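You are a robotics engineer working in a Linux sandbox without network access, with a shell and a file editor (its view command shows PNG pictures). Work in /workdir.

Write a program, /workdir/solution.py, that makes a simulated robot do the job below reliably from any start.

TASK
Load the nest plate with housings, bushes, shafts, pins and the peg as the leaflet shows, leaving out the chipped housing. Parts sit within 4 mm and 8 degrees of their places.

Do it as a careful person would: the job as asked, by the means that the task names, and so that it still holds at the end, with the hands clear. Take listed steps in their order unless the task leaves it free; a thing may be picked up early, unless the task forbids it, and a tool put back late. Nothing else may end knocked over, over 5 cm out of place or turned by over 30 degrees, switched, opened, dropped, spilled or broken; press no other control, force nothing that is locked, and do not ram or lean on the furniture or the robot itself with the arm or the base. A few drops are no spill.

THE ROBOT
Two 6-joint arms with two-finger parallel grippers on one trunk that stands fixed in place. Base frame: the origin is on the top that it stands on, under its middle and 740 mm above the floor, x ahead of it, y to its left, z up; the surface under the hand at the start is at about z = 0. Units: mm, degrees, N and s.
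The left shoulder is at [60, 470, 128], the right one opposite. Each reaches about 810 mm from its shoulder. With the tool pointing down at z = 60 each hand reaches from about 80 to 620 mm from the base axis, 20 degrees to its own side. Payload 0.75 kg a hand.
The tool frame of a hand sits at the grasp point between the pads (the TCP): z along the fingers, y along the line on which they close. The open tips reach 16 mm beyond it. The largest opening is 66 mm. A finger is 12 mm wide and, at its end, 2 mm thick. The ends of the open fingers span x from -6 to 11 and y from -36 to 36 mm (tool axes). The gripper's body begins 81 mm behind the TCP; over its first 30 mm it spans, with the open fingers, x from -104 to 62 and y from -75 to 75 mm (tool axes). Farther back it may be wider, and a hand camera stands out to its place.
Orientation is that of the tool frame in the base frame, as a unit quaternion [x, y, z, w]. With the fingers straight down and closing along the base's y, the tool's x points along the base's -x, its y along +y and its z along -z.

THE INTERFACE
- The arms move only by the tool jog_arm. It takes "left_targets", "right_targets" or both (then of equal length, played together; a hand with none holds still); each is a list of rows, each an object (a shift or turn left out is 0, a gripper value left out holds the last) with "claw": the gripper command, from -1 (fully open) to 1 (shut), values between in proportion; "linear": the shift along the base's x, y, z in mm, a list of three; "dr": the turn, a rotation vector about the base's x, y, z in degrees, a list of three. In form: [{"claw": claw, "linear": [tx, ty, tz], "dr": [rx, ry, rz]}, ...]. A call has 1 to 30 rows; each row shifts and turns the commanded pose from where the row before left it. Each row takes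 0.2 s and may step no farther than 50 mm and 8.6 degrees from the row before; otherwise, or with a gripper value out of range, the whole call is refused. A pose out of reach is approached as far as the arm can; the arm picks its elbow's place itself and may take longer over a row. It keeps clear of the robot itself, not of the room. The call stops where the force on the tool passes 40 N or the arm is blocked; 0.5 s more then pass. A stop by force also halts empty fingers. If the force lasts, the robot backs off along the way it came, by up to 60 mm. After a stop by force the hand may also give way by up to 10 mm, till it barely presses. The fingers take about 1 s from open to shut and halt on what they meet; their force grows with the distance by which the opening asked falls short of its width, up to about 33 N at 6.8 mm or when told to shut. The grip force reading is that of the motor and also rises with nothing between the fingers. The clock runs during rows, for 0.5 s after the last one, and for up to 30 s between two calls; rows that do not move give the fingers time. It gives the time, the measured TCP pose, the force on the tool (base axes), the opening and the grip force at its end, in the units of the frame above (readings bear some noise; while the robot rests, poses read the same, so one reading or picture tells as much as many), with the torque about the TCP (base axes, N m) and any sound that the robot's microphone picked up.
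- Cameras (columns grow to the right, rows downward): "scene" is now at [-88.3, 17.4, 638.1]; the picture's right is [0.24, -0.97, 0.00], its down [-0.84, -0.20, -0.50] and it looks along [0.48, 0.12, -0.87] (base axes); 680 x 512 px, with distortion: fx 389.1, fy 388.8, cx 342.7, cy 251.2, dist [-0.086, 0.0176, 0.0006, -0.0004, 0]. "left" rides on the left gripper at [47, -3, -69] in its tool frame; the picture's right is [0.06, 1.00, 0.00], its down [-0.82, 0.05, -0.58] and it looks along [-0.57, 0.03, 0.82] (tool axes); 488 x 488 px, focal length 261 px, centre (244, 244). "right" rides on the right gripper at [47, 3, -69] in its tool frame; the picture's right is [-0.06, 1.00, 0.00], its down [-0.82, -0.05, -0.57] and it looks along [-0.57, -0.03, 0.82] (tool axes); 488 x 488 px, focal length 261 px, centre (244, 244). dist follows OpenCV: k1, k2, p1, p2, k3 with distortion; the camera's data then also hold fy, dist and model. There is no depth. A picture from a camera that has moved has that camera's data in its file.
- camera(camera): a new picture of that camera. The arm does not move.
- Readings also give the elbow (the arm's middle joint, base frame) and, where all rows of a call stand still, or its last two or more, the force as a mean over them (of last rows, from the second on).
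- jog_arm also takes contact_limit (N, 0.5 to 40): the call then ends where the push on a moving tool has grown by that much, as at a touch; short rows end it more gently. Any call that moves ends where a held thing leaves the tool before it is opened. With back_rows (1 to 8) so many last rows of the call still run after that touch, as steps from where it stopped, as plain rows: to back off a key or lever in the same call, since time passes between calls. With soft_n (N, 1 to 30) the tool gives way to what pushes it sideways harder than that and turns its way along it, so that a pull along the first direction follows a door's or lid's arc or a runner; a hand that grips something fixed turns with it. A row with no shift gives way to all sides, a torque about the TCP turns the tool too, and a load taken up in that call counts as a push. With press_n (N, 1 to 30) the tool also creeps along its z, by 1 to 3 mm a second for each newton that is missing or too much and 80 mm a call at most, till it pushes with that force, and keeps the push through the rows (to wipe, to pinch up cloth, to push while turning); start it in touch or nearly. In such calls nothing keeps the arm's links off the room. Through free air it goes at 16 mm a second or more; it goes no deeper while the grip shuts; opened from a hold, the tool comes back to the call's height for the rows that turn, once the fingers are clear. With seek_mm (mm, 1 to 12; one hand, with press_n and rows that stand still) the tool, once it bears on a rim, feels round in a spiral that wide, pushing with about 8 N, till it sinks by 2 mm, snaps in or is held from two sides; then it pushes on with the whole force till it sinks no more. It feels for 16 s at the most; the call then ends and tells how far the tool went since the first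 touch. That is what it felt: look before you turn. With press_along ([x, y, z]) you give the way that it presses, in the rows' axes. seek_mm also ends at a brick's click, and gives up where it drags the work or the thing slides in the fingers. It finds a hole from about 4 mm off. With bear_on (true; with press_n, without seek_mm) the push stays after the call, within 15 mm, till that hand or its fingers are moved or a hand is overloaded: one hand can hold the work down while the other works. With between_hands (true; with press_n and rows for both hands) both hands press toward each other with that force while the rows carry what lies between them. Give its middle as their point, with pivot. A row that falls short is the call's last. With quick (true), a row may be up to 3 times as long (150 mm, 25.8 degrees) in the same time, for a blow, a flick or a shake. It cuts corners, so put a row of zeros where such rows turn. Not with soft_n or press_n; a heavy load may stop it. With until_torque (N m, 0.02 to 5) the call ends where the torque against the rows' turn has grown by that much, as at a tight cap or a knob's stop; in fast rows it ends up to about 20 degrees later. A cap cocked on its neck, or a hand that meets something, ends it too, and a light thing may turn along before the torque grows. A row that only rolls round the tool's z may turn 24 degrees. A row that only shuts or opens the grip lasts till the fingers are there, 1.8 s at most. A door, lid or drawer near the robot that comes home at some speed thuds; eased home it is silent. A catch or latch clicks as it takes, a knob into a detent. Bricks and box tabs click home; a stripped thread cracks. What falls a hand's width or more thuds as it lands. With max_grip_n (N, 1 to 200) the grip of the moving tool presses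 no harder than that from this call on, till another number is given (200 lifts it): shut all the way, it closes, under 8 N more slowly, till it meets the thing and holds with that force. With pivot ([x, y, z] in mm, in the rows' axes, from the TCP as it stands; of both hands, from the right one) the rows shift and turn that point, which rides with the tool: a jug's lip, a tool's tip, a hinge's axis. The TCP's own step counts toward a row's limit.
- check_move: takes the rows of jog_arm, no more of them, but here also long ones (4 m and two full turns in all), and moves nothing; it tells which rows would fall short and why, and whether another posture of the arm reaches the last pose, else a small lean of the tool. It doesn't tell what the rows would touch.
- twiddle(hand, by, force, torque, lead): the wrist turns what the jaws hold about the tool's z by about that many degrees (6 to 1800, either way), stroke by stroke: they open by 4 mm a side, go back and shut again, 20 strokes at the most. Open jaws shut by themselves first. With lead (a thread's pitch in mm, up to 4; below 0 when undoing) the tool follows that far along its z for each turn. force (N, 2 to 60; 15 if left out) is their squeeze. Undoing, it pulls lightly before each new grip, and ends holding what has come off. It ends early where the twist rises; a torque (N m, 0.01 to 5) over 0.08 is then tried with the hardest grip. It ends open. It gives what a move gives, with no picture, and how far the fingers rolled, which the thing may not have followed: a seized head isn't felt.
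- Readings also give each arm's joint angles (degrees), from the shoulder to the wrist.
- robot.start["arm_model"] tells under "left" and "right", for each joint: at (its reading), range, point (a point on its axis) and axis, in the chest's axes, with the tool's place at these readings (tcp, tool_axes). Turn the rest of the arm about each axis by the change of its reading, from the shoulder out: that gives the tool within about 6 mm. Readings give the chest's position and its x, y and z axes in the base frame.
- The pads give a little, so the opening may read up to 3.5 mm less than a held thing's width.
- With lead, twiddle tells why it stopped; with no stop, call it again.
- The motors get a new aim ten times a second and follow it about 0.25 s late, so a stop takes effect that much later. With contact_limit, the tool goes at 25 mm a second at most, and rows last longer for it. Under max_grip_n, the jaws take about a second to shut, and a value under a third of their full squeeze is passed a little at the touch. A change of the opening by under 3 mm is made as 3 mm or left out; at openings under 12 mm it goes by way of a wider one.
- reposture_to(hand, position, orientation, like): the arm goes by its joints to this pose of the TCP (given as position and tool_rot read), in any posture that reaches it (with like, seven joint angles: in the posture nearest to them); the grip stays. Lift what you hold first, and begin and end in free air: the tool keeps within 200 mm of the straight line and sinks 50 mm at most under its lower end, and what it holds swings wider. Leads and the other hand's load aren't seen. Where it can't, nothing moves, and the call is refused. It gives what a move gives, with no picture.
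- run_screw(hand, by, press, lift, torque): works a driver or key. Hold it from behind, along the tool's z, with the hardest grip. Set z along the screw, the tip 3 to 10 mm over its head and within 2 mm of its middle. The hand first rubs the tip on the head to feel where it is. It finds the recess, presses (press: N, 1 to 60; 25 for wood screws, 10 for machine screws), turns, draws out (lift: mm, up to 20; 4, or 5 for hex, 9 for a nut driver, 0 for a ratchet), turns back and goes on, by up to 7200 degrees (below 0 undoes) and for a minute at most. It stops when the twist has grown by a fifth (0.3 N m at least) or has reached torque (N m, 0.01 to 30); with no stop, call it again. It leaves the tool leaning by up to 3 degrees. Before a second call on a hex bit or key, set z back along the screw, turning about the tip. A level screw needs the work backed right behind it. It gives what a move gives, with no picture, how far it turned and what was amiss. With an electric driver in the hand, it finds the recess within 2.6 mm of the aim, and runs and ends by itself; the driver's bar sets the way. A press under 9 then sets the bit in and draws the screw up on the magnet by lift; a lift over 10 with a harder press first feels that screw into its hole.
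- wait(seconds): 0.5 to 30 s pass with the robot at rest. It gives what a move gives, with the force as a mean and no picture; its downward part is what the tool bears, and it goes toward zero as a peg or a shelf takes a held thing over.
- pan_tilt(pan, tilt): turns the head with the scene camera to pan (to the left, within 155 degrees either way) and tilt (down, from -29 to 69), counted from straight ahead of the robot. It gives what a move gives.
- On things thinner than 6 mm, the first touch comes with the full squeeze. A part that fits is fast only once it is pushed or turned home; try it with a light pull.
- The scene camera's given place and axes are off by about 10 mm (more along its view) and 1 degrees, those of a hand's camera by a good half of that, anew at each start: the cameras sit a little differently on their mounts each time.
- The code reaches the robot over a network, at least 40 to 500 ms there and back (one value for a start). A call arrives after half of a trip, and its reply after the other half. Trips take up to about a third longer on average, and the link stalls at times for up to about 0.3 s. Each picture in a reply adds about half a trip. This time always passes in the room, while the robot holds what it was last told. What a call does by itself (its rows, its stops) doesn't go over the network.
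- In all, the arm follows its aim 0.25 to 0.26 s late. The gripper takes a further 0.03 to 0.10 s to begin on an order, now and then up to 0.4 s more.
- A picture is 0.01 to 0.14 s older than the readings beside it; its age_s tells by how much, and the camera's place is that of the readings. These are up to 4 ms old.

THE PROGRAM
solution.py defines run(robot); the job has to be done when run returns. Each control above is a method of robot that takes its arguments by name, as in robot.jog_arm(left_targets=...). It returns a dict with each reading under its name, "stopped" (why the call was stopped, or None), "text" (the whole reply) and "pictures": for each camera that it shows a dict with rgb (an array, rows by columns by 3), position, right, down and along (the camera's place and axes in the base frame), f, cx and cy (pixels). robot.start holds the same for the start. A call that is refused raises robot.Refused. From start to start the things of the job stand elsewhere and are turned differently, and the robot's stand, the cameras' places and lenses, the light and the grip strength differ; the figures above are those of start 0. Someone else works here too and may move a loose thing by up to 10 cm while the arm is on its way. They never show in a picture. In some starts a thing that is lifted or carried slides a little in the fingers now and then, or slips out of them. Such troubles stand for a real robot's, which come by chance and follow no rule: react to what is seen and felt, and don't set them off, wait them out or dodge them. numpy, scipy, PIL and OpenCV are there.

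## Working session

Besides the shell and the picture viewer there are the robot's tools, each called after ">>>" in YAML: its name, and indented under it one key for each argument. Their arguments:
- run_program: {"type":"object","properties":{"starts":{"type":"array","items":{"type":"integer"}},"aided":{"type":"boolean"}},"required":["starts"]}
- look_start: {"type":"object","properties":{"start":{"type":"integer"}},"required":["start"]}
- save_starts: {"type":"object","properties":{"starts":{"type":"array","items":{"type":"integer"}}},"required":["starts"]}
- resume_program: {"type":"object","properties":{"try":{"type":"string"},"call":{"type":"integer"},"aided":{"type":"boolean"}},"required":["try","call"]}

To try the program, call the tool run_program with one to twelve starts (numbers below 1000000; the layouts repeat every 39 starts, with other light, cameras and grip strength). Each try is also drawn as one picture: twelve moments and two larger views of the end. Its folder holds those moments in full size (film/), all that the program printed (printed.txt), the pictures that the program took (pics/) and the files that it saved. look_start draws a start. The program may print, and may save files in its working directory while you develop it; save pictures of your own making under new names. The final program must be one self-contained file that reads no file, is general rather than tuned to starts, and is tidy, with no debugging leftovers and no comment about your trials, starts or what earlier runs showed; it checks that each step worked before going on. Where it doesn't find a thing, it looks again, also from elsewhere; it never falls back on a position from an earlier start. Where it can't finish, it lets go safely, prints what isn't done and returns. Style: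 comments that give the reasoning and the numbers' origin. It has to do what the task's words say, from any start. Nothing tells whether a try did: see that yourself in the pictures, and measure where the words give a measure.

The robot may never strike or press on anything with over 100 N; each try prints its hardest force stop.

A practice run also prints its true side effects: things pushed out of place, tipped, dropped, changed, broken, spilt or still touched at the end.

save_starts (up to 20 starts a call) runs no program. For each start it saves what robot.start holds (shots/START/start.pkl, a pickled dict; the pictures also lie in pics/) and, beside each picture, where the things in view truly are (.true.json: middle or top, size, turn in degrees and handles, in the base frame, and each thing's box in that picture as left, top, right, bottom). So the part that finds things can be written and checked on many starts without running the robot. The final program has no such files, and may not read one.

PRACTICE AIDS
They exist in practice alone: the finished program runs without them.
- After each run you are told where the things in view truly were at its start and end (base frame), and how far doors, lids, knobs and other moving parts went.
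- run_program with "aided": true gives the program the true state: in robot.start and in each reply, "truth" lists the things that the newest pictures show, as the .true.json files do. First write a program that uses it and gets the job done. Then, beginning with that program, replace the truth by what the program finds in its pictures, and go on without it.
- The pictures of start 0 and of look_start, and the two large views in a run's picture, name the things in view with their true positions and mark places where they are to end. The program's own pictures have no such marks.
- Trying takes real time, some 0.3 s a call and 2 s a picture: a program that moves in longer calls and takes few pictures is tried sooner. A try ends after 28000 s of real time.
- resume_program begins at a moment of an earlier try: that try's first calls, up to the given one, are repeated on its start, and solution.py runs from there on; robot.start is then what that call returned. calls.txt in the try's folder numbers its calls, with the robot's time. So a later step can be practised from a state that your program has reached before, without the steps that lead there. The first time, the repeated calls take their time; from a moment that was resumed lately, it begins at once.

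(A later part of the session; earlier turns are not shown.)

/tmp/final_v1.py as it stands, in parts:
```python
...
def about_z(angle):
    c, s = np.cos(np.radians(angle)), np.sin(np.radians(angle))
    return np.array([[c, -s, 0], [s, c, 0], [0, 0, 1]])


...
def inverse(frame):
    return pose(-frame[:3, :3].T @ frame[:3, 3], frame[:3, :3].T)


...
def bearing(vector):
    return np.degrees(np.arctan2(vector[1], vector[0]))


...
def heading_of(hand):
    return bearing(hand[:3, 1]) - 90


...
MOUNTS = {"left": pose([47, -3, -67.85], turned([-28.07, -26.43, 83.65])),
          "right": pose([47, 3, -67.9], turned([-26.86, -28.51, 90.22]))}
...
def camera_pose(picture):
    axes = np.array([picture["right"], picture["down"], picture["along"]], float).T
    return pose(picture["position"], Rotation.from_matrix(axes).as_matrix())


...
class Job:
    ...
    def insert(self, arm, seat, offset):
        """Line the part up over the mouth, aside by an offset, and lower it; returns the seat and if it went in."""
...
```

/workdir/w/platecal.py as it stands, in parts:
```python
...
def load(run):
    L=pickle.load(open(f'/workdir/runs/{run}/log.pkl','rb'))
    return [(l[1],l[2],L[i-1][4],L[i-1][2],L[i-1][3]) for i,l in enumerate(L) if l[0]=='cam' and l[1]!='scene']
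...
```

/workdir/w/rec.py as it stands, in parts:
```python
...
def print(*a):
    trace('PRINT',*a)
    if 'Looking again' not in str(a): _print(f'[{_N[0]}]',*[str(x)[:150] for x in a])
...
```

```bash
cd /workdir && sed -n 900,1330p solution.py
```

```text
    columns, rows = np.moveaxis((pixels * seen[..., None]).round().astype(int), -1, 0)
    slope = slopes[rows, columns]
    lead = abs((slope * normals).sum(-1)) - abs((slope * normals[:, ::-1] * [1, -1]).sum(-1))
    return (np.clip(lead / 2, -1, 1) * seen).sum(-1) / np.maximum(seen.sum(-1), 0.8 * len(normals))


def seeds(view, kind, tint, rests, xs, ys):
    """Poses on a grid where the picture looks like a part in one of those rest poses, the likeliest first."""
    spots = grid(xs, ys, [0]).reshape(len(xs), len(ys), 3)
    scores = np.zeros((len(rests), len(xs), len(ys)))
    if tint:
        pixels = view.project(spots + placed(rests[0], kind.height / 2 * UP))
        # A bore shows the bench, and would push the peak off the middle.
        patches = binary_fill_holes((sample(view.tint(tint), pixels) > 0.5) & view.shows(pixels))
        scores[0], least = gaussian_filter(1.0 * patches, max(kind.width, kind.height / 2) / 3 / (xs[1] - xs[0])), 0.2
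    else:
        # Bare steel is as grey as the bench; only its outline tells. That changes little within a tile.
        distance = np.linalg.norm(spots.mean((0, 1)) - view.eye)
        slopes, least = slopes_of(view.rgb.mean(2), np.clip(1.5 * view.focal[0] / distance, 1, 2.5)), 0.28
        for i, j in itertools.product(range(0, len(xs), 16), range(0, len(ys), 16)):
            tile = spots[i:i + 16, j:j + 16]
            if view.shows(view.project(tile)).any():
                middle = tile.mean((0, 1))
                scores[:, i:i + 16, j:j + 16] = [
                    alignment(view, slopes, kind.shape, shifted(rest, middle), tile - middle) for rest in rests]
    score = scores.max(0)
    peaks = sorted(np.argwhere((score == maximum_filter(score, 9)) & (score > least)), key=lambda at: -score[tuple(at)])
    return [shifted(rests[scores[:, i, j].argmax()], spots[i, j]) for i, j in peaks]


def rating(view, kind, shape, found):
    """How surely a fit shows that kind of part, from 0 to 1."""
    if found.count < 12:
        return 0.0
    points, normals, _ = shape.edges(view, found.frame)
    outline = view.project(placed(found.frame, points))
    inner = np.vstack([(body - body.mean(0)) * 0.75 + body.mean(0) for body in shape.bodies_at(found.frame)])
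    if kind.tint:
        coloured = share_of(view, kind.tint, view.project(inner)) - share_of(view, kind.tint, outline + 3 * normals) / 2
        return found.support * ramp(coloured, 0.15, 0.45) * ramp(visible(view, [inner]), 0.25, 0.6)
    # Steel is grey all over, and stands on the bench, not in front of the lighter floor.
    _, saturation, value = sample(view.hsv, view.project(inner)).T
    steel = np.mean((saturation < 0.3) & (value > 0.17))
    around = np.percentile(sample(view.hsv, outline + 4 * normals)[:, 2], 40)
    return (alignment(view, slopes_of(view.rgb.mean(2), 1.0), shape, found.frame, count=500)
            * ramp(steel, 0.6, 0.9) * ramp(around, 0.7, 0.6))


def measure(view, kind, shape, guess, yaws=(0,)):
    """Fit a part that rests near a guess, turned by one of the yaws; returns its pose and rating."""
    scale = view.focal[0] / np.linalg.norm(guess[:3, 3] - view.eye)
    reaches = np.maximum(np.array([7, 4, 2.5, 1.5, 1]) * scale, [4, 3, 2.5, 2, 2])
    spread = [8, 8, 0.3, 0.05, 0.05, 15 if kind.period or lean_of(guess) > FALLEN else 0.01]
    found = best_fit([view], shape, [guess @ standing(0, 0, 0, yaw) for yaw in yaws], spread, reaches,
                     pose(kind.height / 2 * UP, guess[:3, :3].T))
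    return found.frame, rating(view, kind, shape, found)


def centred(kind, middle, rotation):
    return pose(middle, rotation) @ pose(-kind.height / 2 * UP)


def upside_down(kind, frame):
    return frame @ pose(kind.height * UP, about_y(180))


def attitudes(kind):
    """Rotations of a part, close enough together for a fit to get from the nearest to the true one."""
    if kind in REVERSIBLE:
        leans = [(0, 1), (20, 8), (40, 12), (58, 20), (74, 24), (90, 24)]
    else:
        leans = [(0, 1), (30, 8), (70, 12), (95, 12), (120, 12), (150, 8), (180, 1)]
    return [about_z(toward) @ about_y(lean) @ about_z(yaw) for lean, count in leans
            for toward in np.arange(count) * 360 / count
            for yaw in range(0, kind.period or 1, 30 if count == 1 else 90)]


def locate(views, kind, spot, floor):
    """A part in any pose within 170 mm of a spot, as pictures from several sides agree on it, with its rating.

    floor gives the height of what lies under a point. Each picture suggests rays; along these all
    attitudes are tried in all pictures, the best are fitted, and the winner's neighbourhood is tried again.
    """
    shape, (xs, ys) = kind.shape, (np.arange(-170, 170, 3.0) + middle for middle in spot[:2])
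    slopes = [slopes_of(20 * view.tint(shape.tint) if shape.tint else view.rgb.mean(2), 2.0) for view in views]

    def sunk(frame):
        return floor(placed(frame, kind.height / 2 * UP)) - np.vstack(shape.bodies_at(frame))[:, 2].min()

    def filled(view, frame):
        """Clutter has outlines too, but not the part's colour within them."""
        core = np.vstack([circle(kind.width / 5, height, 6) for height in np.linspace(0.15, 0.85, 5) * kind.height])
        return 1.0 if shape.tint else share_of(view, kind.tint or "steel", view.project(placed(frame, core)))

    def starts_among(middles):
        shifts = middles - middles.mean(0)
        for rotation in attitudes(kind):
            frame = centred(kind, middles.mean(0), rotation)
            scores = sum(alignment(view, slope, shape, frame, shifts, 30) for view, slope in zip(views, slopes))
            scores *= shifts[:, 2] > sunk(frame) - 7
            yield scores.max(), shifted(frame, shifts[scores.argmax()])

    def fitted(starts):
        for _, start in sorted(starts, key=lambda pair: -pair[0])[:16]:
            found = fit(views, shape, start, [5, 5, 5, 15, 15, 25 if kind.period else 0.01], (8, 6, 4, 2.5, 2),
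                        pose(kind.height / 2 * UP))
            weights = np.array([visible(view, shape.bodies_at(found.frame)) for view in views])
            ratings = [rating(view, kind, shape, found) * ramp(filled(view, found.frame), 0.1, 0.5) for view in views]
            sureness = weights @ ratings / max(weights.sum(), 1.2) * ramp(found.support, 0.4, 0.65)
            yield found.frame, sureness * (sunk(found.frame) < 5)

    rests = [centred(kind, (floor(spot) + kind.width / 2 + 4) * UP, about_z(yaw) @ about_y(90))
             for yaw in range(0, 180, 15)] + [pose(floor(spot) * UP)]
    starts, near, wide = [], np.arange(-6, 7, 3), np.arange(-12, 13, 3)
    for view, tint in itertools.product(views, {kind.tint, shape.tint}):
        likely = [seed for seed in seeds(view, kind, tint, rests, xs, ys) if tint or filled(view, seed) > 0.55]
        for seed in likely[:2 if tint else 4]:
            pixel = view.project(placed(seed, kind.height / 2 * UP))
            ray = np.array([view.on_level(pixel, height) for height in np.arange(8, 66, 4)])
            starts += starts_among((ray + grid(near, near, [0])).reshape(-1, 3))
    best = max(fitted(starts), key=lambda pair: pair[1], default=(pose(), 0.0))
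    if best[1] > 0:
        again = fitted(starts_among(placed(best[0], kind.height / 2 * UP) + grid(wide, wide, wide)))
        best = max(best, *again, key=lambda pair: pair[1])
    # Views from above leave the height in doubt: what seems within 6 mm of the floor rests on it.
    gap = sunk(best[0])
    return shifted(best[0], gap * (abs(gap) < 6) * UP), best[1]


def flange_corners(view, guess):
    """For each corner of a green housing: is it there? None where it is hidden or too far off to tell.

    The chip takes all beyond 25 mm from the middle, so the points lie 30 to 32 mm out, round the screw hole.
    """
    frame, sureness = measure(view, GREEN, GREEN.shape, guess)
    if sureness < SURE or np.linalg.norm(frame[:3, 3] - view.eye) > 320:
        return [None] * 4
    view = view.without([placed(frame, GREEN.shape.bodies[1])])
    patch = np.array([[26.5, 16.5, 4.7], [25.8, 18.5, 4.7], [24.5, 20.2, 4.7], [22.5, 21.3, 4.7], [24, 19, 4.7]])
    corners = []
    for signs in ([1, 1, 1], [1, -1, 1], [-1, -1, 1], [-1, 1, 1]):
        pixels = view.project(placed(frame, patch * signs))
        share = share_of(view, "green", pixels)
        corners.append(None if view.shows(pixels).sum() < 3 or 0.3 < share < 0.55 else share > 0.5)
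    return corners


class Thing:
    """A part with its pose, how sure and from how far it was seen, and the seat that it fills, if any."""

    def __init__(self, kind, frame, rating, distance):
        self.kind, self.frame, self.rating, self.distance = kind, frame, rating, distance
        self.seat, self.setbacks = None, 0
        self.astray = False  # True if it does not simply stand on the bench or in the rack
        self.seen_round = False  # True if its pose was found in pictures from several sides
        self.whole = None if kind is GREEN else True  # None: not yet inspected

    @property
    def middle(self):
        return placed(self.frame, self.kind.height / 2 * UP)

    @property
    def bodies(self):
        return self.kind.shape.bodies_at(self.frame)

    @property
    def obstacles(self):
        if self.kind in (RACK, STAND):
            return [Obstacle(self.frame, self.kind.shape.bodies[0][:, :2].max(0), 0, self.kind.height)]
        return [Obstacle(standing(*body.mean(0)[:2]), (0, 0),
                         np.linalg.norm((body - body.mean(0))[:, :2], axis=1).max(), body[:, 2].max())
                for body in self.bodies]


class Bench:
    """What is known of the bench: plate, leaflet, pegboard and loose things."""

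    def __init__(self, plate, leaflet, wall):
        self.plate, self.leaflet, self.wall, self.things = plate, leaflet, wall, []
        self.mirages = []  # what seemed to be there from afar, and was not from close by

    @property
    def plate_obstacle(self):
        return Obstacle(self.plate @ pose(Plate.CORNERS.mean(0)), np.ptp(Plate.CORNERS[:, :2], axis=0) / 2, 0, 0)

    @property
    def fixtures(self):
        sheet = Obstacle(self.leaflet @ LEAFLET_LEAN @ standing(LEAFLET[0] / 2, 0), LEAFLET / 2, 10, 10)
        return ROBOT + [self.wall, sheet, self.plate_obstacle]

    def obstacles(self, *excepted):
        return self.fixtures + [obstacle for thing in self.things if thing not in excepted
                                for obstacle in thing.obstacles]

    def loose(self, kind):
        return [thing for thing in self.things if thing.kind is kind and not thing.seat]

    def in_nest(self, nest):
        return [thing for thing in self.things if nest and thing.seat == nest]

    def floor(self, spot):
        return (Plate.TOP - Plate.DEPTH) * (clearance(spot[None] * [1, 1, 0], [self.plate_obstacle]) == 0)

    def resting(self, kind, frame):
        """A part's pose when it stands on what lies under it, and the shape that shows of it there."""
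        frame = standing(*frame[:2, 3], 0, yaw_of(frame))
        if kind is SHAFT and any(clearance(frame[None, :3, 3], rack.obstacles) == 0 for rack in self.loose(RACK)):
            # The rack is 20 mm high, its holes 15 mm deep.
            return shifted(frame, 5 * UP), kind.shape.above(15)
        return frame, kind.shape

    def masked(self, view, kind):
        """The view without what could be mistaken for that kind of part."""
        bodies = [placed(self.leaflet @ LEAFLET_LEAN, grid([-6, 303], [-216, 216], [0]))]
        if kind.tint in ("dark", None):
            bodies += ROBOT_BODIES
        if kind.tint == "dark":
            bodies.append(placed(self.plate, np.vstack([Plate.CORNERS, Plate.CORNERS - Plate.TOP * UP])))
        for thing in self.things:
            if thing.kind is RACK:
                confusing = kind is BUSH  # shafts stand in it, and must not be masked with it
            else:
                alike = thing.kind.tint == kind.tint or (kind.tint in ("dark", None) and thing.kind.tint)
                confusing = thing.seat or thing.astray or (alike and thing.kind is not kind)
            # A scrap of the rack may pass for a bush, which must not hide the rack in turn.
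            if confusing and (kind, thing.kind) != (RACK, BUSH):
                bodies += thing.bodies
        return view.without(bodies, 1)

    def scan(self, view, middle, reach):
        """Bring the loose things within reach of a spot up to date with a picture."""
        xs, ys = (np.arange(-half, half, 3.0) + centre for centre, half in zip(middle, np.broadcast_to(reach, 2)))
        for kind in (RACK, GREEN, BLUE, BUSH, PEG, SHAFT, STAND, PIN):
            clean, confirmed = self.masked(view, kind), []
            for thing in self.loose(kind):
                if (abs(thing.frame[:2, 3] - middle[:2]) < reach).all() and not thing.astray:
                    start, shape = self.resting(kind, thing.frame)
                    frame, sureness = measure(clean, kind, shape, start)
                    self.enter(clean, kind, frame, sureness, confirmed)
                    close = np.linalg.norm(frame[:3, 3] - view.eye) < max(thing.distance - 100, 300)
                    if sureness < 0.35 and close and visible(clean, thing.bodies) > 0.9:
                        thing.rating = 0.0
                        self.mirages.append(thing)
            holes = [pose(hole) for rack in self.loose(RACK) for hole in placed(rack.frame, RACK_HOLES)
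                     if kind is SHAFT and (abs(hole[:2] - middle[:2]) < reach).all()]
            for seed in holes + seeds(clean, kind, kind.tint, [pose()], xs, ys)[:30]:
                start, shape = self.resting(kind, seed)
                fresh = all(apart(start, thing.frame) > kind.width / 2 + 8 for thing in confirmed)
                in_reach = min(apart(start, pose(shoulder)) for shoulder in SHOULDERS.values()) < 760
                if fresh and in_reach and clearance(start[None, :3, 3] + UP, self.fixtures) > 8:
                    yaws = range(0, 180, 30) if kind.period else (0,)
                    self.enter(clean, kind, *measure(clean, kind, shape, start, yaws), confirmed)
            # Where more turn up than there are, those seen worst and from afar are the false ones.
            ranked = sorted((thing for thing in self.things if thing.kind is kind),
                            key=lambda thing: (not thing.seat, not thing.astray, thing.distance / 2500 - thing.rating))
            self.things = [thing for thing in self.things if thing.rating > 0 and thing not in ranked[kind.count:]]

    def find_astray(self, views, kind, spot):
        """The likeliest part of that kind near a spot that is not yet known, in whatever pose."""
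        known = [body for thing in self.things for body in thing.bodies
                 if thing.kind is kind or (kind, thing.kind) == (BUSH, RACK)]
        known += [placed(self.leaflet @ LEAFLET_LEAN, grid([6, 303], [-216, 216], [0]))]
        known += [] if kind.shape.tint else ROBOT_BODIES
        frame, sureness = locate([view.without(known, 1) for view in views], kind, spot, self.floor)
        thing = Thing(kind, frame, sureness, np.linalg.norm(frame[:3, 3] - views[0].eye))
        thing.astray, thing.seen_round = lean_of(frame) > 5 or frame[2, 3] > 3, True
        if not thing.astray:
            thing.frame = standing(*thing.middle[:2], 0, yaw_of(frame))
        return thing

    def enter(self, view, kind, frame, rating, confirmed):
        """Add a measured part, or update the known one at that place unless that was seen much better."""
        distance = np.linalg.norm(frame[:3, 3] - view.eye)
        refuted = any(other.kind is kind and apart(other.frame, frame) < 20 for other in self.mirages)
        if rating < SURE or (refuted and distance > 300):
            return
        # Two parts cannot be that close together, so they are one, and its best sighting stays.
        same = [thing for thing in self.loose(kind) if apart(thing.frame, frame) < max(25, 0.8 * kind.width)]
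        thing = min(same or [Thing(kind, frame, rating, distance)], key=lambda one: (not one.astray, one.distance))
        self.things = [other for other in self.things if other not in same] + [thing]
        as_good = distance < thing.distance + 80 and rating > thing.rating - 0.3 * (thing not in confirmed)
        if as_good and not thing.astray:
            thing.frame, thing.rating, thing.distance = frame, rating, distance
        confirmed.append(thing)


# ---------------------------------------------------------------- planning

# The leaflet's steps in their order: which kind of part, into what, and in which nests.
GREEN_NESTS, BLUE_NESTS = ("A1", "A3", "B2"), ("A2", "B1", "B3")
STEPS = {GREEN: (None, GREEN_NESTS), BLUE: (None, BLUE_NESTS), BUSH: (GREEN, GREEN_NESTS),
         SHAFT: (BUSH, GREEN_NESTS), PIN: (BLUE, BLUE_NESTS), PEG: (None, ("READY",))}
# Above the plate's top: where a seated part's foot is, and the mouth of the hole that it stands in.
# Housings, shafts and pins stand on the pockets' floor; bushes and peg hang by flange and head.
LEVELS = {GREEN: (-1.8, 0.0), BLUE: (-1.8, 0.0), BUSH: (3.8, 18.2), SHAFT: (-1.8, 25.8), PIN: (-1.8, 21.2),
          PEG: (2.0, 16.0)}

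PAD = np.array([4.3, 0.0, 8.0])  # the middle of the pads' ends, in the tool frame
SPINS = np.arange(0, 360, 15)
# Tilting the fingers outward adds up to 100 mm of reach. The last three only serve to get round an
# obstacle on the bench; with them the camera would not see both a held part and its seat.
TILTS = (0, 15, 30, 45, -15, -30)

# Where a part is to go: a nest (None for a spot on the bench), its pose there, the height of the
# hole's mouth, and the part that has the hole.
Seat = collections.namedtuple("Seat", "nest frame mouth host")
# The tool's poses where it takes a part and where it lets go, and what lies between the fingers.
Plan = collections.namedtuple("Plan", "cost arm pick place width")
NO_PLAN = Plan(np.inf, None, None, None, None)


def seat_on(plate, kind, nest, host):
    spot = placed(plate, Plate.NESTS.get(nest, Plate.SOCKET)) if host is None else host.frame[:3, 3]
    top = plate[2, 3] if host is None else host.frame[2, 3] - LEVELS[host.kind][0]
    foot, mouth = LEVELS[kind]
    return Seat(nest, standing(*spot[:2], top + foot, yaw_of(plate) + 90), top + mouth, host)


def seat_in(bench, kind, nest):
    hosts = [thing for thing in bench.in_nest(nest) if thing.kind is STEPS[kind][0]]
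    return seat_on(bench.plate, kind, nest, hosts[0] if hosts else None)


def open_seats(bench, kind):
    """The seats that are ready for a part of that kind and still lack it."""
    host, nests = STEPS[kind]
    seats = [seat_in(bench, kind, nest) for nest in nests if kind not in [thing.kind for thing in bench.in_nest(nest)]]
    return [seat for seat in seats if seat.host or not host]


def seated_shape(kind):
    foot, mouth = LEVELS[kind]
    return BUSH_TOP if kind is BUSH else kind.shape.above(mouth - foot)


def sits_in(seat, kind, frame):
    """Is a part at this pose home? The limits lie between a seat's play and the task's 4 mm and 8 degrees."""
    miss = placed(frame, kind.height / 2 * UP) - placed(seat.frame, kind.height / 2 * UP)
    turn = wrapped(yaw_of(frame) - yaw_of(seat.frame), kind.period) if kind.period else 0
    return np.hypot(*miss[:2]) < 3.5 and -5 < miss[2] < 2.5 and lean_of(frame) < 4 and abs(turn) < 5


def seen_in(bench, views, kind, seat):
    """The pose of a part of that kind if the pictures show it home in a seat, else None.

    The outline is held level and at the seat's height, so that a part caught on a rim does not match it.
    """
    shape = seated_shape(kind)
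    middle = np.vstack(shape.bodies_at(seat.frame)).mean(0)
    others = [thing for thing in bench.things if (thing.seat, thing.kind) != (seat.nest, kind)]
    views = [view.without([body for thing in others for body in thing.bodies
                           if np.linalg.norm(thing.middle - view.eye) < np.linalg.norm(middle - view.eye)])
             for view in views]
    spread = [1.5, 1.5, 0.3, 0.2, 0.2, 3] if kind.period else [1.5, 1.5, 0.6, 0.6, 0.6, 0.01]
    frame, sureness, _ = fit(views, shape, seat.frame, spread, (5, 3, 2, 2), pose(kind.height / 2 * UP))
    shares = np.array([visible(view, shape.bodies_at(frame)) for view in views])
    if shares.sum() < 0.35 * max(len(views), 1):
        return None
    if not shape.tint:
        # An empty seat's own edges support up to half of an outline that has no colour to go by.
        alignments = [alignment(view, slopes_of(view.rgb.mean(2), 1.0), shape, frame, count=500) for view in views]
        sureness = (sureness + shares @ alignments / shares.sum()) / 2
    if kind is BUSH:
        sureness *= max(share_of(view, "brass", view.project(placed(frame, circle(13.5, 22)))) for view in views) > 0.2
    return frame if sureness > 0.57 and sits_in(seat, kind, frame) else None


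def opening_for(width):
    """7 mm on either side leave room for the arm's errors, and keep the fingers off the neighbours."""
    return min(width + 14, OPEN)


def grasp(kind, frame, spin, tilt):
    """The tool's pose on a part. Tilted tips reach a little lower, so they take hold higher."""
    return hand_pose(placed(frame, kind.grip * UP) + abs(tilt) / 20 * UP, yaw_of(frame) + spin, tilt) @ pose(-PAD)


def above(tool, lowest):
    """The pose raised until a point now at the height lowest clears everything."""
    return shifted(tool, max(0.0, OVER_ALL - lowest) * UP)


def stance(arm, tool, lowest, points, obstacles, least=3.0):
    """The cost of a pose that the hand comes straight down to, with at least that much room round its points."""
    top = above(tool, lowest)
    cost, points = max(strain(arm, tool), strain(arm, top)), placed(tool, points)
    if cost == np.inf or points[:, 2].min() < 1.5:
        return np.inf
    room = clearance(np.vstack([points + rise * UP for rise in np.linspace(0, top[2, 3] - tool[2, 3], 3)]), obstacles)
    # Glare, a blind spot or a snag may be why a try failed, so the next one comes from another side.
    cost += 2 * sum(apart(tool, other) < 40 and abs(wrapped(heading_of(tool) - heading_of(other))) < 25
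                    for other in arm.shunned)
    return cost + (max(0, 18 - room) / 5) ** 2 if room > least else np.inf


def stances(arm, kind, frame, obstacles):
    """For each tilt and spin, the cost of holding a part that stands at this pose."""
    if apart(frame, pose(arm.shoulder)) > 760:
        return np.full((len(TILTS), len(SPINS)), np.inf)
    points = gripper_points(opening_for(kind.width))
    return np.array([[stance(arm, grasp(kind, frame, spin, tilt), frame[2, 3], points, obstacles) + (tilt / 18) ** 2
                      for spin in SPINS] for tilt in TILTS])


def best_pair(arm, kind, start, picks, goal, places, period):
    """The cheapest grasp that suits both ends. A round part may be set down with any spin."""
    matching = (SPINS[:, None] - SPINS) % (period or 1) == 0
    costs = np.where(matching, picks[:, :, None] + places[:, None, :], np.inf)
    i, j, k = np.unravel_index(costs.argmin(), costs.shape)
    return Plan(costs[i, j, k], arm, grasp(kind, start, SPINS[j], TILTS[i]), grasp(kind, goal, SPINS[k], TILTS[i]),
                kind.width)


def seat_stances(bench, arm, kind, seat, movers):
    costs = stances(arm, kind, seat.frame, bench.obstacles(*movers, *bench.in_nest(seat.nest)))
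    if seat.nest:
        costs[3:] = np.inf
    return costs


def plan_move(bench, arm, thing, seat):
    picks = stances(arm, thing.kind, thing.frame, bench.obstacles(thing))
    places = seat_stances(bench, arm, thing.kind, seat, [thing])
    return best_pair(arm, thing.kind, thing.frame, picks, seat.frame, places, seat.nest and thing.kind.period)


def free_spots(bench, thing, middle):
    """Seats on the bare bench round a spot, the nearest and roomiest first."""
    obstacles = bench.obstacles(thing)
    spots = grid(np.arange(-200, 201, 20), np.arange(-200, 201, 20), [0]) + np.r_[middle[:2], 0]
    spots = spots[(abs(spots[:, :2] - [330, 0]) < [270, 480]).all(1)]
```

```bash
cd /workdir && sed -n 1330,1756p solution.py
```

```text
    spots = spots[(abs(spots[:, :2] - [330, 0]) < [270, 480]).all(1)]
    rooms = np.array([clearance(spot[None], obstacles) for spot in spots])
    order = np.argsort(np.linalg.norm(spots[:, :2] - middle[:2], axis=1) - 4 * np.minimum(rooms, 70))
    return [Seat(None, pose(spots[i]), 0.0, None) for i in order if rooms[i] > thing.kind.width / 2 + 25][:10]


def next_move(bench, arms, things, seats):
    """Share the parts out among the seats; returns the easiest move of that as (arm, part, seat), or None.

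    Where no one grasp suits both ends, the part is put on the bench, to be taken anew by the same or the other arm.
    """
    kind, costs, ways = things[0].kind, np.full((len(things), len(seats)), 1e6), {}
    picks = {(arm, i): stances(arm, kind, thing.frame, bench.obstacles(thing))
             for arm in arms for i, thing in enumerate(things)}
    places = {(arm, j): seat_stances(bench, arm, kind, seat, things) for arm in arms for j, seat in enumerate(seats)}
    for (giver, i), (taker, j) in itertools.product(picks, places):
        direct = best_pair(giver, kind, pose(), picks[giver, i], pose(), places[taker, j], kind.period).cost
        relayed = picks[giver, i].min() + places[taker, j].min() + 12
        for cost, second in ((direct if giver is taker else np.inf, None), (relayed, taker)):
            if cost + 2 * things[i].setbacks < costs[i, j]:
                costs[i, j], ways[i, j] = cost + 2 * things[i].setbacks, (giver, second)
    for i, j in sorted(zip(*linear_sum_assignment(costs)), key=costs.__getitem__):
        if (i, j) not in ways:
            break
        giver, taker = ways[i, j]
        if taker is None:
            return giver, things[i], seats[j]
        options = []
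        for spot in free_spots(bench, things[i], (190, 0) if taker is not giver else (330, giver.shoulder[1] / 2)):
            stand_in = Thing(kind, spot.frame, 1.0, 0.0)
            cost = plan_move(bench, giver, things[i], spot).cost + plan_move(bench, taker, stand_in, seats[j]).cost
            options.append((cost, spot))
        cost, spot = min(options, key=lambda option: option[0], default=(np.inf, None))
        if cost < np.inf:
            return giver, things[i], spot
    return None


def plan_aside(bench, arm, thing, held, width, tilt):
    """The easiest pose at that tilt in which a held part rests on a free spot of the bench."""
    obstacles, points, plans = bench.obstacles(thing), gripper_points(opening_for(width)), [NO_PLAN]
    # Both this arm and the regrasp that follows have it easiest about 400 mm from the shoulder.
    for spot in free_spots(bench, thing, arm.shoulder + 400 * about_z(polar(arm, pose(thing.middle))[1])[:, 0]):
        for heading in SPINS:
            tool = hand_pose((0, 0, 0), heading, tilt)
            body = np.vstack(thing.kind.shape.bodies_at(tool @ held))
            tool = shifted(tool, spot.frame[:3, 3] - np.r_[body[:, :2].mean(0), body[:, 2].min()])
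            # A part that is laid down with its top toward the shoulder would be hard to stand up from there.
            inward = (tool @ held)[:2, 2] @ (arm.shoulder - tool[:3, 3])[:2] > 0.3 * apart(tool, pose(arm.shoulder))
            plans.append(Plan(stance(arm, tool, 0, points, obstacles) + 8 * inward, arm, None, tool, width))
    return min(plans, key=lambda plan: plan.cost)


def handles(thing, goal):
    """Where level fingers can take a fallen part to bring it to the lean goal.

    Yields the part's pose, the hand's heading, the grip's height on the part, the width there,
    and the part's lean toward that heading.
    """
    kind, frame, slack = thing.kind, thing.frame, np.sin(np.radians(FALLEN))
    if kind.period and lean_of(frame) > 45:
        # The flange would bar the way to the boss, so it is taken itself, across either pair of its sides.
        length, width, thickness = np.ptp(FLANGE, axis=0)
        ways = [(frame, bearing(frame[:3, axis]) + turn, thickness / 2, across)
                for axis, across in enumerate((length, width)) for turn in (90, -90) if abs(frame[2, axis]) < slack]
    else:
        ends, grips = [frame], [kind.grip]
        if kind in REVERSIBLE:
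            ends, grips = [frame, upside_down(kind, frame)], [kind.grip, kind.height - 10]
        ways = [(end, bearing(end[:3, 2]) + spin, grip, kind.width) for end in ends for grip in grips for spin in SPINS
                if abs(np.linalg.norm(end[:2, 2]) * np.sin(np.radians(spin))) < slack]
    for end, heading, grip, width in ways:
        yield end, heading, grip, width, bearing([end[2, 2], end[:3, 2] @ about_z(heading)[:, 0]])
    if goal == 90 and abs(lean_of(frame) - 90) < 25 and not kind.period and kind.height < OPEN - 6:
        # What has rolled up against something can still be taken away by its two ends.
        for turn in (90, -90):
            yield frame, bearing(frame[:3, 2]) + turn, kind.height / 2, kind.height, 90


def plan_righting(bench, arms, thing):
    """How to stand a fallen part up on the bench or, if no grasp allows that, to lay it where one will.

    The hand tips by the change of the part's lean between taking it and setting it down; beyond
    -40 and 50 degrees its cameras would touch the bench. A housing let go at 30 degrees falls upright.
    """
    obstacles = bench.obstacles(thing)
    upright = (0, 30) if thing.kind in (GREEN, BLUE) else (0,)
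    for goal in (*upright, 90, lean_of(thing.frame)):
        picks = []
        for arm, handle, end_tilt in itertools.product(arms, handles(thing, goal), range(-40, 51, 10)):
            frame, heading, grip, width, lean = handle
            points = gripper_points(opening_for(width))
            for tilt in {end_tilt - wrapped(lean - side * goal) for side in (1, -1)}:
                # The tips reach 7 to 9 mm below the pads; they must still get past the part's middle.
                for rise in (0, 2, 4, 5.5, 8) if -46 < tilt < 56 else ():
                    tool = hand_pose(placed(frame, grip * UP) + rise * UP, heading, tilt) @ pose(-PAD)
                    cost = (stance(arm, tool, 0, points, obstacles, 1.5) + (tilt ** 2 + end_tilt ** 2) / 900
                            + rise ** 2 / 5 + abs(grip - thing.kind.grip) / 6)
                    if cost < np.inf:
                        picks.append((cost, arm, tool, frame, width, end_tilt))
        for _, arm, tool, frame, width, end_tilt in sorted(picks, key=lambda pick: pick[0]):
            plan = plan_aside(bench, arm, thing, inverse(tool) @ frame, width, end_tilt)
            if plan.cost < np.inf:
                thing.frame = frame
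                return plan._replace(pick=tool)
    return NO_PLAN


def plan_shove(bench, arms, thing):
    """How shut fingers can push a lying part by its end, along what it has rolled up against and a little off it."""
    obstacles, points, body, plans = bench.obstacles(thing), gripper_points(0), np.vstack(thing.bodies), [NO_PLAN]
    level = max(body[:, 2].min(), bench.floor(thing.middle))
    for end, veer in itertools.product((thing.frame, upside_down(thing.kind, thing.frame)), (-10, 0, 10)):
        # Tilted by 25 degrees with the tips leading, the fingers meet the end 5 mm up, after 5 mm of the way.
        way = standing(*end[:2, 3], level + 14, bearing(end[:3, 2]) + veer)
        shift = 70 * way[:3, 0]
        rooms = np.array([clearance(body + share * shift + UP, obstacles) for share in (0.5, 1, 2)])
        if not rooms[:2].all():
            continue
        for arm, aside, (turn, tilt) in itertools.product(arms, (-3, -1.5, 0, 1.5, 3), ((0, 25), (180, -25))):
            start = hand_pose(placed(way, [-13, aside, 0]), yaw_of(way) + turn, tilt) @ pose(-PAD)
            costs = [stance(arm, shifted(start, share * shift), 0, points, obstacles, 0) for share in (0, 0.5, 1)]
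            cost = np.mean(costs) + 4 * sum(ramp(rooms, 30, 0)) + (aside / 2) ** 2
            plans.append(Plan(cost, arm, start, shifted(start, shift), 0))
    return min(plans, key=lambda plan: plan.cost)


# ---------------------------------------------------------------- the job

# Looking at these spots, which are about 200 mm apart, the hands see all of the bench that they reach.
LOOKOUTS = [np.array([x, side * y, 0]) for side in (1, -1)
            for x, y in ((330, 250), (520, 130), (560, 400), (400, 600), (150, 640), (130, 230), (250, 60), (80, 110))]
# A calculation that a picture gives nothing to go on is a setback like any other.
TROUBLES = (Setback, ValueError)


def aligned(tool, held, frame, period):
    """The tool pose, with the least turn from this one, that brings the held part upright to that pose."""
    part = tool @ held
    righting = Rotation.align_vectors([UP], [part[:3, 2]])[0].as_matrix()
    rotation = about_z(wrapped(yaw_of(frame) - bearing(righting @ part[:3, 0]), period) if period else 0) @ righting
    return pose(frame[:3, 3] - rotation @ part[:3, 3], rotation) @ tool


def lowest_point(thing, frame):
    return np.vstack(thing.kind.shape.bodies_at(frame))[:, 2].min()


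def hovering(tool):
    """The pose raised until the fingertips, which reach up to 18 mm below the TCP, clear everything."""
    return above(tool, tool[2, 3] - 18)


class Job:
    def __init__(self, robot):
        self.robot, self.arms = robot, [Arm(robot, side) for side in SHOULDERS]
        self.bench, self.working, self.head_error = None, None, pose()
        # The part that is being moved, until it is seen to rest again, and its pose in the tool frame
        # as it was taken and as last seen.
        self.load, self.taken, self.held = None, None, None
        self.missing = []  # parts to be looked for, each as its kind and last known place
        self.mishap = None  # where a part fell that has not been found since
        self.searched = set()  # the kinds that have been searched for since one last went missing
        self.troubled = False  # something may have upset the plate since it was last reviewed
        self.reviewed = False  # nothing has been added to the plate since then
        self.bumped = False  # a hand has met something that was not thought to be there

    # ---- getting about

    @staticmethod
    def parking(arm):
        """Beside the shoulder and so high that the arm hides nothing of the bench from the head."""
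        side = np.sign(arm.shoulder[1])
        return hand_pose([270, 520 * side, 320], 15 * side)

    def holds(self, arm):
        return self.load is not None and arm.opening == 0 and arm.width > 5

    def roomy(self, tool):
        return clearance(placed(tool, gripper_points(OPEN)), self.bench.fixtures) > 15

    def travel(self, arm, goal, opening=None):
        """Go high over the bench, and arrive with the fingers at that opening. One arm works at a time."""
        if self.working is not arm:
            self.park()
            self.working = arm
        load = self.load.kind.shape.bodies_at(self.held) if self.holds(arm) else []
        lowest = placed(arm.tool, np.vstack([gripper_points(arm.width), *load]))[:, 2].min()
        if lowest < OVER_ALL - 8:
            arm.move(above(arm.tool, lowest))
        if opening and opening < arm.opening:
            arm.set_fingers(opening)
        elif opening and self.roomy(arm.tool):
            arm.opening = opening
        points = np.vstack([gripper_points(max(arm.opening, arm.width)), *load])
        for _ in range(2):
            if not arm.command_known:
                arm.reset_to(arm.command)
            if arm.follow(paced(route(arm, goal, points, self.bench.obstacles()), 35)):
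                break
        else:
            raise Setback(f"the {arm.side} arm fell short of its goal")
        if opening and opening != arm.opening:
            arm.set_fingers(opening)

    def park(self):
        if self.working:
            self.travel(self.working, self.parking(self.working))
            self.working = None

    # ---- looking

    def head_view(self, pan):
        self.robot.pan_tilt(pan=pan, tilt=58)
        picture = self.robot.camera(camera="scene")["pictures"]["scene"]
        return View(picture, camera_pose(picture) @ self.head_error)

    def correct_head(self, view, plate):
        """The plate's known pose corrects that of the head camera, which is some 10 mm and a degree off."""
        seen = fit([view], Plate(), shifted(best_match(view, Plate.pattern(), plate, (32, 32, 0))[0], Plate.TOP * UP),
                   [10, 10, 10, 0.5, 0.5, 2], (4, 2.5, 2, 2)).frame
        change = inverse(view.frame) @ plate @ inverse(seen) @ view.frame
        view.frame, self.head_error = view.frame @ change, self.head_error @ change

    def find_leaflet(self, view, plate):
        """The leaflet's pose and the pegboard behind it, or None."""
        leaflet, score = best_match(view, leaflet_pattern(), plate @ standing(220, 0), (144, 304, 24))
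        return (leaflet, wall_behind(view, leaflet)) if score > 0.5 else None

    def set_up(self):
        """Find plate and leaflet, calibrate both arms on the plate, and survey the bench."""
        for arm in self.arms:
            arm.reset_to(arm.joints_for(self.parking(arm)))
        for pan in (0, 25, -25):
            overview = self.head_view(pan)
            plate, score = best_match(overview, Plate.pattern(), standing(320, 0), (176, 448, 32))
            if score > 0.7:
                plate = shifted(plate, Plate.TOP * UP)
                self.correct_head(overview, plate)
                if background := self.find_leaflet(overview, plate):
                    self.bench = Bench(plate, *background)
                    break
        else:
            raise Setback("the plate or the leaflet is not in sight")
        sightings, views = [], []
        unknown_parts = [Obstacle(pose(), (2000, 2000), 0, SHAFT.height + 5)]
        for arm in self.arms:
            for viewpoint in VIEWPOINTS:
                tool = facing(arm, plate[:3, 3], *viewpoint, self.bench.obstacles() + unknown_parts)
                if tool is not None and sum(s.arm is arm for s in sightings) < 5:
                    self.travel(arm, tool)
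                    views.append((arm, arm.joints, arm.look()))
                    sightings += sight_plate(arm, views[-1][2], plate)
                    plate = calibrate(self.arms, sightings, plate)
            if sum(s.arm is arm for s in sightings) < 3:
                raise Setback(f"the {arm.side} hand's camera does not make out the plate")
            self.park()
            sightings += sight_fingertips(arm, arm.look())
        plate = calibrate(self.arms, sightings, plate)
        self.correct_head(overview, plate)
        self.bench.plate = plate
        self.survey_from_head()
        for arm, joints, view in views:
            view.frame = arm.camera_at(joints, arm.errors)
            self.bench.scan(view, plate[:2, 3], 300)

    def survey_from_head(self):
        """Look all over the bench, beginning with the leaflet, whose stand is loose too."""
        self.park()
        self.bumped, bench = False, self.bench
        for pan, y, reach in ((0, 0, 480), (40, 400, 380), (-40, -400, 380)):
            view = self.head_view(pan)
            if pan == 0:
                bench.leaflet, bench.wall = self.find_leaflet(view, bench.plate) or (bench.leaflet, bench.wall)
            bench.scan(view, np.array([360, y]), np.array([420, reach]))

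    def views_of(self, arm, spot, swings, distance, height):
        """Pictures of a spot with a hand camera, from those of the sides that the arm can get to."""
        views = []
        for swing in swings:
            tool = facing(arm, np.r_[spot[:2], 0], swing, distance, height, self.bench.obstacles())
            if tool is not None:
                with contextlib.suppress(NoWay):
                    self.travel(arm, tool, OPEN)
                    views.append(arm.look())
        return views

    def nearest_arm(self, spot):
        """The working arm is kept unless the other one is much nearer."""
        return min(self.arms, key=lambda arm: apart(pose(spot), pose(arm.shoulder)) - 80 * (arm is self.working))

    def candidates(self, kind):
        return [thing for thing in self.bench.loose(kind) if thing.whole is not False]

    def views_round(self, spot):
        return self.views_of(self.nearest_arm(spot), spot, (-70, 0, 70), 50, 150)

    def hunt(self, kind, spot):
        """Look round a spot from three sides for a part that may lie in any way, even in a seat."""
        for centred_on_it in (False, True):
            views = self.views_round(spot)
            for seat in open_seats(self.bench, kind):
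                frame = seen_in(self.bench, views, kind, seat) if apart(seat.frame, pose(spot)) < 150 else None
                if frame is not None:
                    self.note_seated(Thing(kind, frame, 1.0, 0.0), seat)
                    return
            if not views:
                return
            thing = self.bench.find_astray(views, kind, spot)
            # Clutter rates up to 0.15. The fingers hide part of a picture, so a find off its middle gets a second look.
            plain = apart(pose(thing.middle), pose(spot)) < 40 and thing.rating > SURE
            if plain or centred_on_it or thing.rating < 0.2:
                break
            spot = thing.middle * [1, 1, 0]
        if thing.rating > 0.35:
            seats = [seat for seat in open_seats(self.bench, kind) if sits_in(seat, kind, thing.frame)]
            if seats:
                self.note_seated(thing, seats[0])
            else:
                self.bench.things.append(thing)
        for view in views:
            self.bench.scan(view, spot[:2], 150)

    def lacking(self, kind):
        return len(self.candidates(kind)) < len(open_seats(self.bench, kind))

    def search(self, kind):
        """Look again until enough parts of a kind are known: from the head, then all over with the hands."""
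        self.searched.add(kind)
        side = self.working.shoulder[1] if self.working else 0
        self.survey_from_head()
        if self.mishap is None:
            # A part that merely was overlooked stands upright, and one picture finds it.
            # The arm that worked last begins, as parts are laid out near one another.
            spots = sorted(LOOKOUTS, key=lambda spot: spot[1] * side < 0)
            for spot in spots:
                if self.lacking(kind):
                    for view in self.views_of(self.arms[int(spot[1] < 0)], spot, [0], 60, 190):
                        self.bench.scan(view, spot[:2], 200)
        else:
            spots = sorted(LOOKOUTS, key=lambda spot: np.linalg.norm(spot - self.mishap))
        for spot in spots:
            if self.lacking(kind):
                self.hunt(kind, spot)

    def unseen(self, stack, views):
        """Measure a nest's parts anew, from the bottom up; returns those that are not seen home."""
        lost = []
        for thing in stack:
            seat = seat_in(self.bench, thing.kind, thing.seat)
            # A shaft hides most of its bush, which cannot go anywhere without it.
            covered = thing.kind is BUSH and thing is not stack[-1]
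            frame = seat.frame if covered else seen_in(self.bench, views, thing.kind, seat)
            if frame is None:
                lost.append(thing)
            else:
                thing.frame = standing(*frame[:2, 3], seat.frame[2, 3], yaw_of(frame))
        return lost

    def review(self):
        """Look the plate over. A part that is not seen home, even from close by, counts as missing."""
        stacks = [sorted(self.bench.in_nest(nest), key=lambda thing: list(STEPS).index(thing.kind))
                  for nest in [*Plate.NESTS, "READY"] if self.bench.in_nest(nest)]
        overview = self.views_round(placed(self.bench.plate, Plate.CORNERS.mean(0))) if stacks else []
        for stack in stacks:
            doubtful = self.unseen(stack, overview)
            for thing in self.unseen(stack, self.views_round(stack[0].middle)) if doubtful else []:
                if thing in doubtful:
                    self.miss(thing)
        self.troubled, self.reviewed = False, True

    def miss(self, thing):
        if thing in self.bench.things:
            self.bench.things.remove(thing)
        self.missing.append((thing.kind, thing.middle * [1, 1, 0]))
        self.searched.discard(thing.kind)

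    def inspect(self, thing, view):
        """Tell whether a green housing is whole, from more sides if its boss hides a corner."""
        guess, corners = thing.frame, [None] * 4
        chipped = [other for other in self.bench.things if other.whole is False]
        arms = sorted(self.arms, key=lambda arm: apart(guess, pose(arm.shoulder)))[:1 if chipped else 2]
        further = (other for arm in arms for swing in (70, -70, 0)
                   for other in self.views_of(arm, thing.middle, [swing], 30, 120))
        for view in itertools.chain([view], further):
            self.bench.scan(view, thing.middle, 100)
            if thing not in self.bench.things:
                return
            corners = [old if new is None else new for old, new in zip(corners, flange_corners(view, guess))]
            if False in corners or None not in corners:
                break
        # Only one housing is chipped: that settles a hidden corner, and a second chip puts the first in doubt.
        if False in corners:
            for other in chipped:
                other.whole = None
        elif None in corners and not chipped:
            raise Setback("a green housing could not be seen all round")
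        thing.whole = False not in corners

    # ---- picking

    def descend(self, arm, point, spot, tolerance):
        """Lower a point of the tool to a spot, then trim with the wrist until it is within tolerance sideways."""
        for trim in range(4):
            miss = spot - placed(arm.tool, point)
            if trim and np.hypot(*miss[:2]) < tolerance:
                break
            arm.move(shifted(arm.swung(point, spot), min(miss[2], 0) * UP), 10)

    def hover(self, plan):
        """Go to above a part. Fingers that are wide open hide least of it, but there may be no room for that."""
        goal = hovering(plan.pick)
        self.travel(plan.arm, goal, OPEN if self.roomy(goal) else opening_for(plan.width))

    def approach(self, arm, thing, seat):
        """Hover over a part, make sure of it and of its neighbours, and return the plan for it."""
        self.hover(plan_move(self.bench, arm, thing, seat))
        view = arm.look()
        self.bench.scan(view, thing.middle, 130)
        if thing in self.bench.things and thing.whole is None:
            self.inspect(thing, view)
        if thing not in self.bench.things:
            if self.lacking(thing.kind):
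                self.miss(thing)
            raise Setback(f"a {thing.kind.name} is not where it was")
        if thing.kind in (BUSH, PEG) and not thing.seen_round:
            # From above these look much alike either way up.
```

```bash
cd /workdir && cat runs/029_start406/pics/564_right.json | tr -d '\n ' ; echo; python3 - <<'E'
import json,numpy as np,sys
sys.path.insert(0,'/workdir')
import importlib.util
spec=importlib.util.spec_from_file_location('s','/tmp/final_v1.py'); s=importlib.util.module_from_spec(spec); spec.loader.exec_module(s)
for n in (564,594,624,654,685):
    j=json.load(open(f'runs/029_start406/pics/{n}_right.json'))
    j=j.get('camera',j) if isinstance(j.get('camera',None),dict) else j
    c=s.camera_pose(j); t=c@s.inverse(s.MOUNTS['right'])
    h=s.heading_of(t); tilt=s.bearing([-t[2,2],t[:3,2]@s.about_z(h)[:,0]])
    print(n,'tcp',t[:3,3].round(1),'heading',round(h,1),'tilt',round(tilt,1),'cam',c[:3,3].round(1))
E
```

```text
{"position":[351.7,-65.7,55.9],"right":[0.0913,0.9911,0.0976],"down":[0.1239,-0.1086,0.9863],"along":[0.9881,-0.078,-0.1327],"f":261.2,"cx":244.0,"cy":244.0,"age_s":0.043}
564 tcp [433.3 -72.3  44.4] heading -2.9 tilt 47.5 cam [351.7 -65.7  55.9]
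594 tcp [434.8 -76.6  37.5] heading -1.5 tilt 42.4 cam [354.4 -72.1  56. ]
624 tcp [433.3 -75.7  41.4] heading -1.5 tilt 43.0 cam [352.7 -71.5  59.2]
654 tcp [433.8 -75.4  40.6] heading -2.8 tilt 46.1 cam [352.5 -69.   54. ]
685 tcp [421.9 -73.4  41.8] heading -1.3 tilt 42.1 cam [341.6 -69.5  60.9]
```

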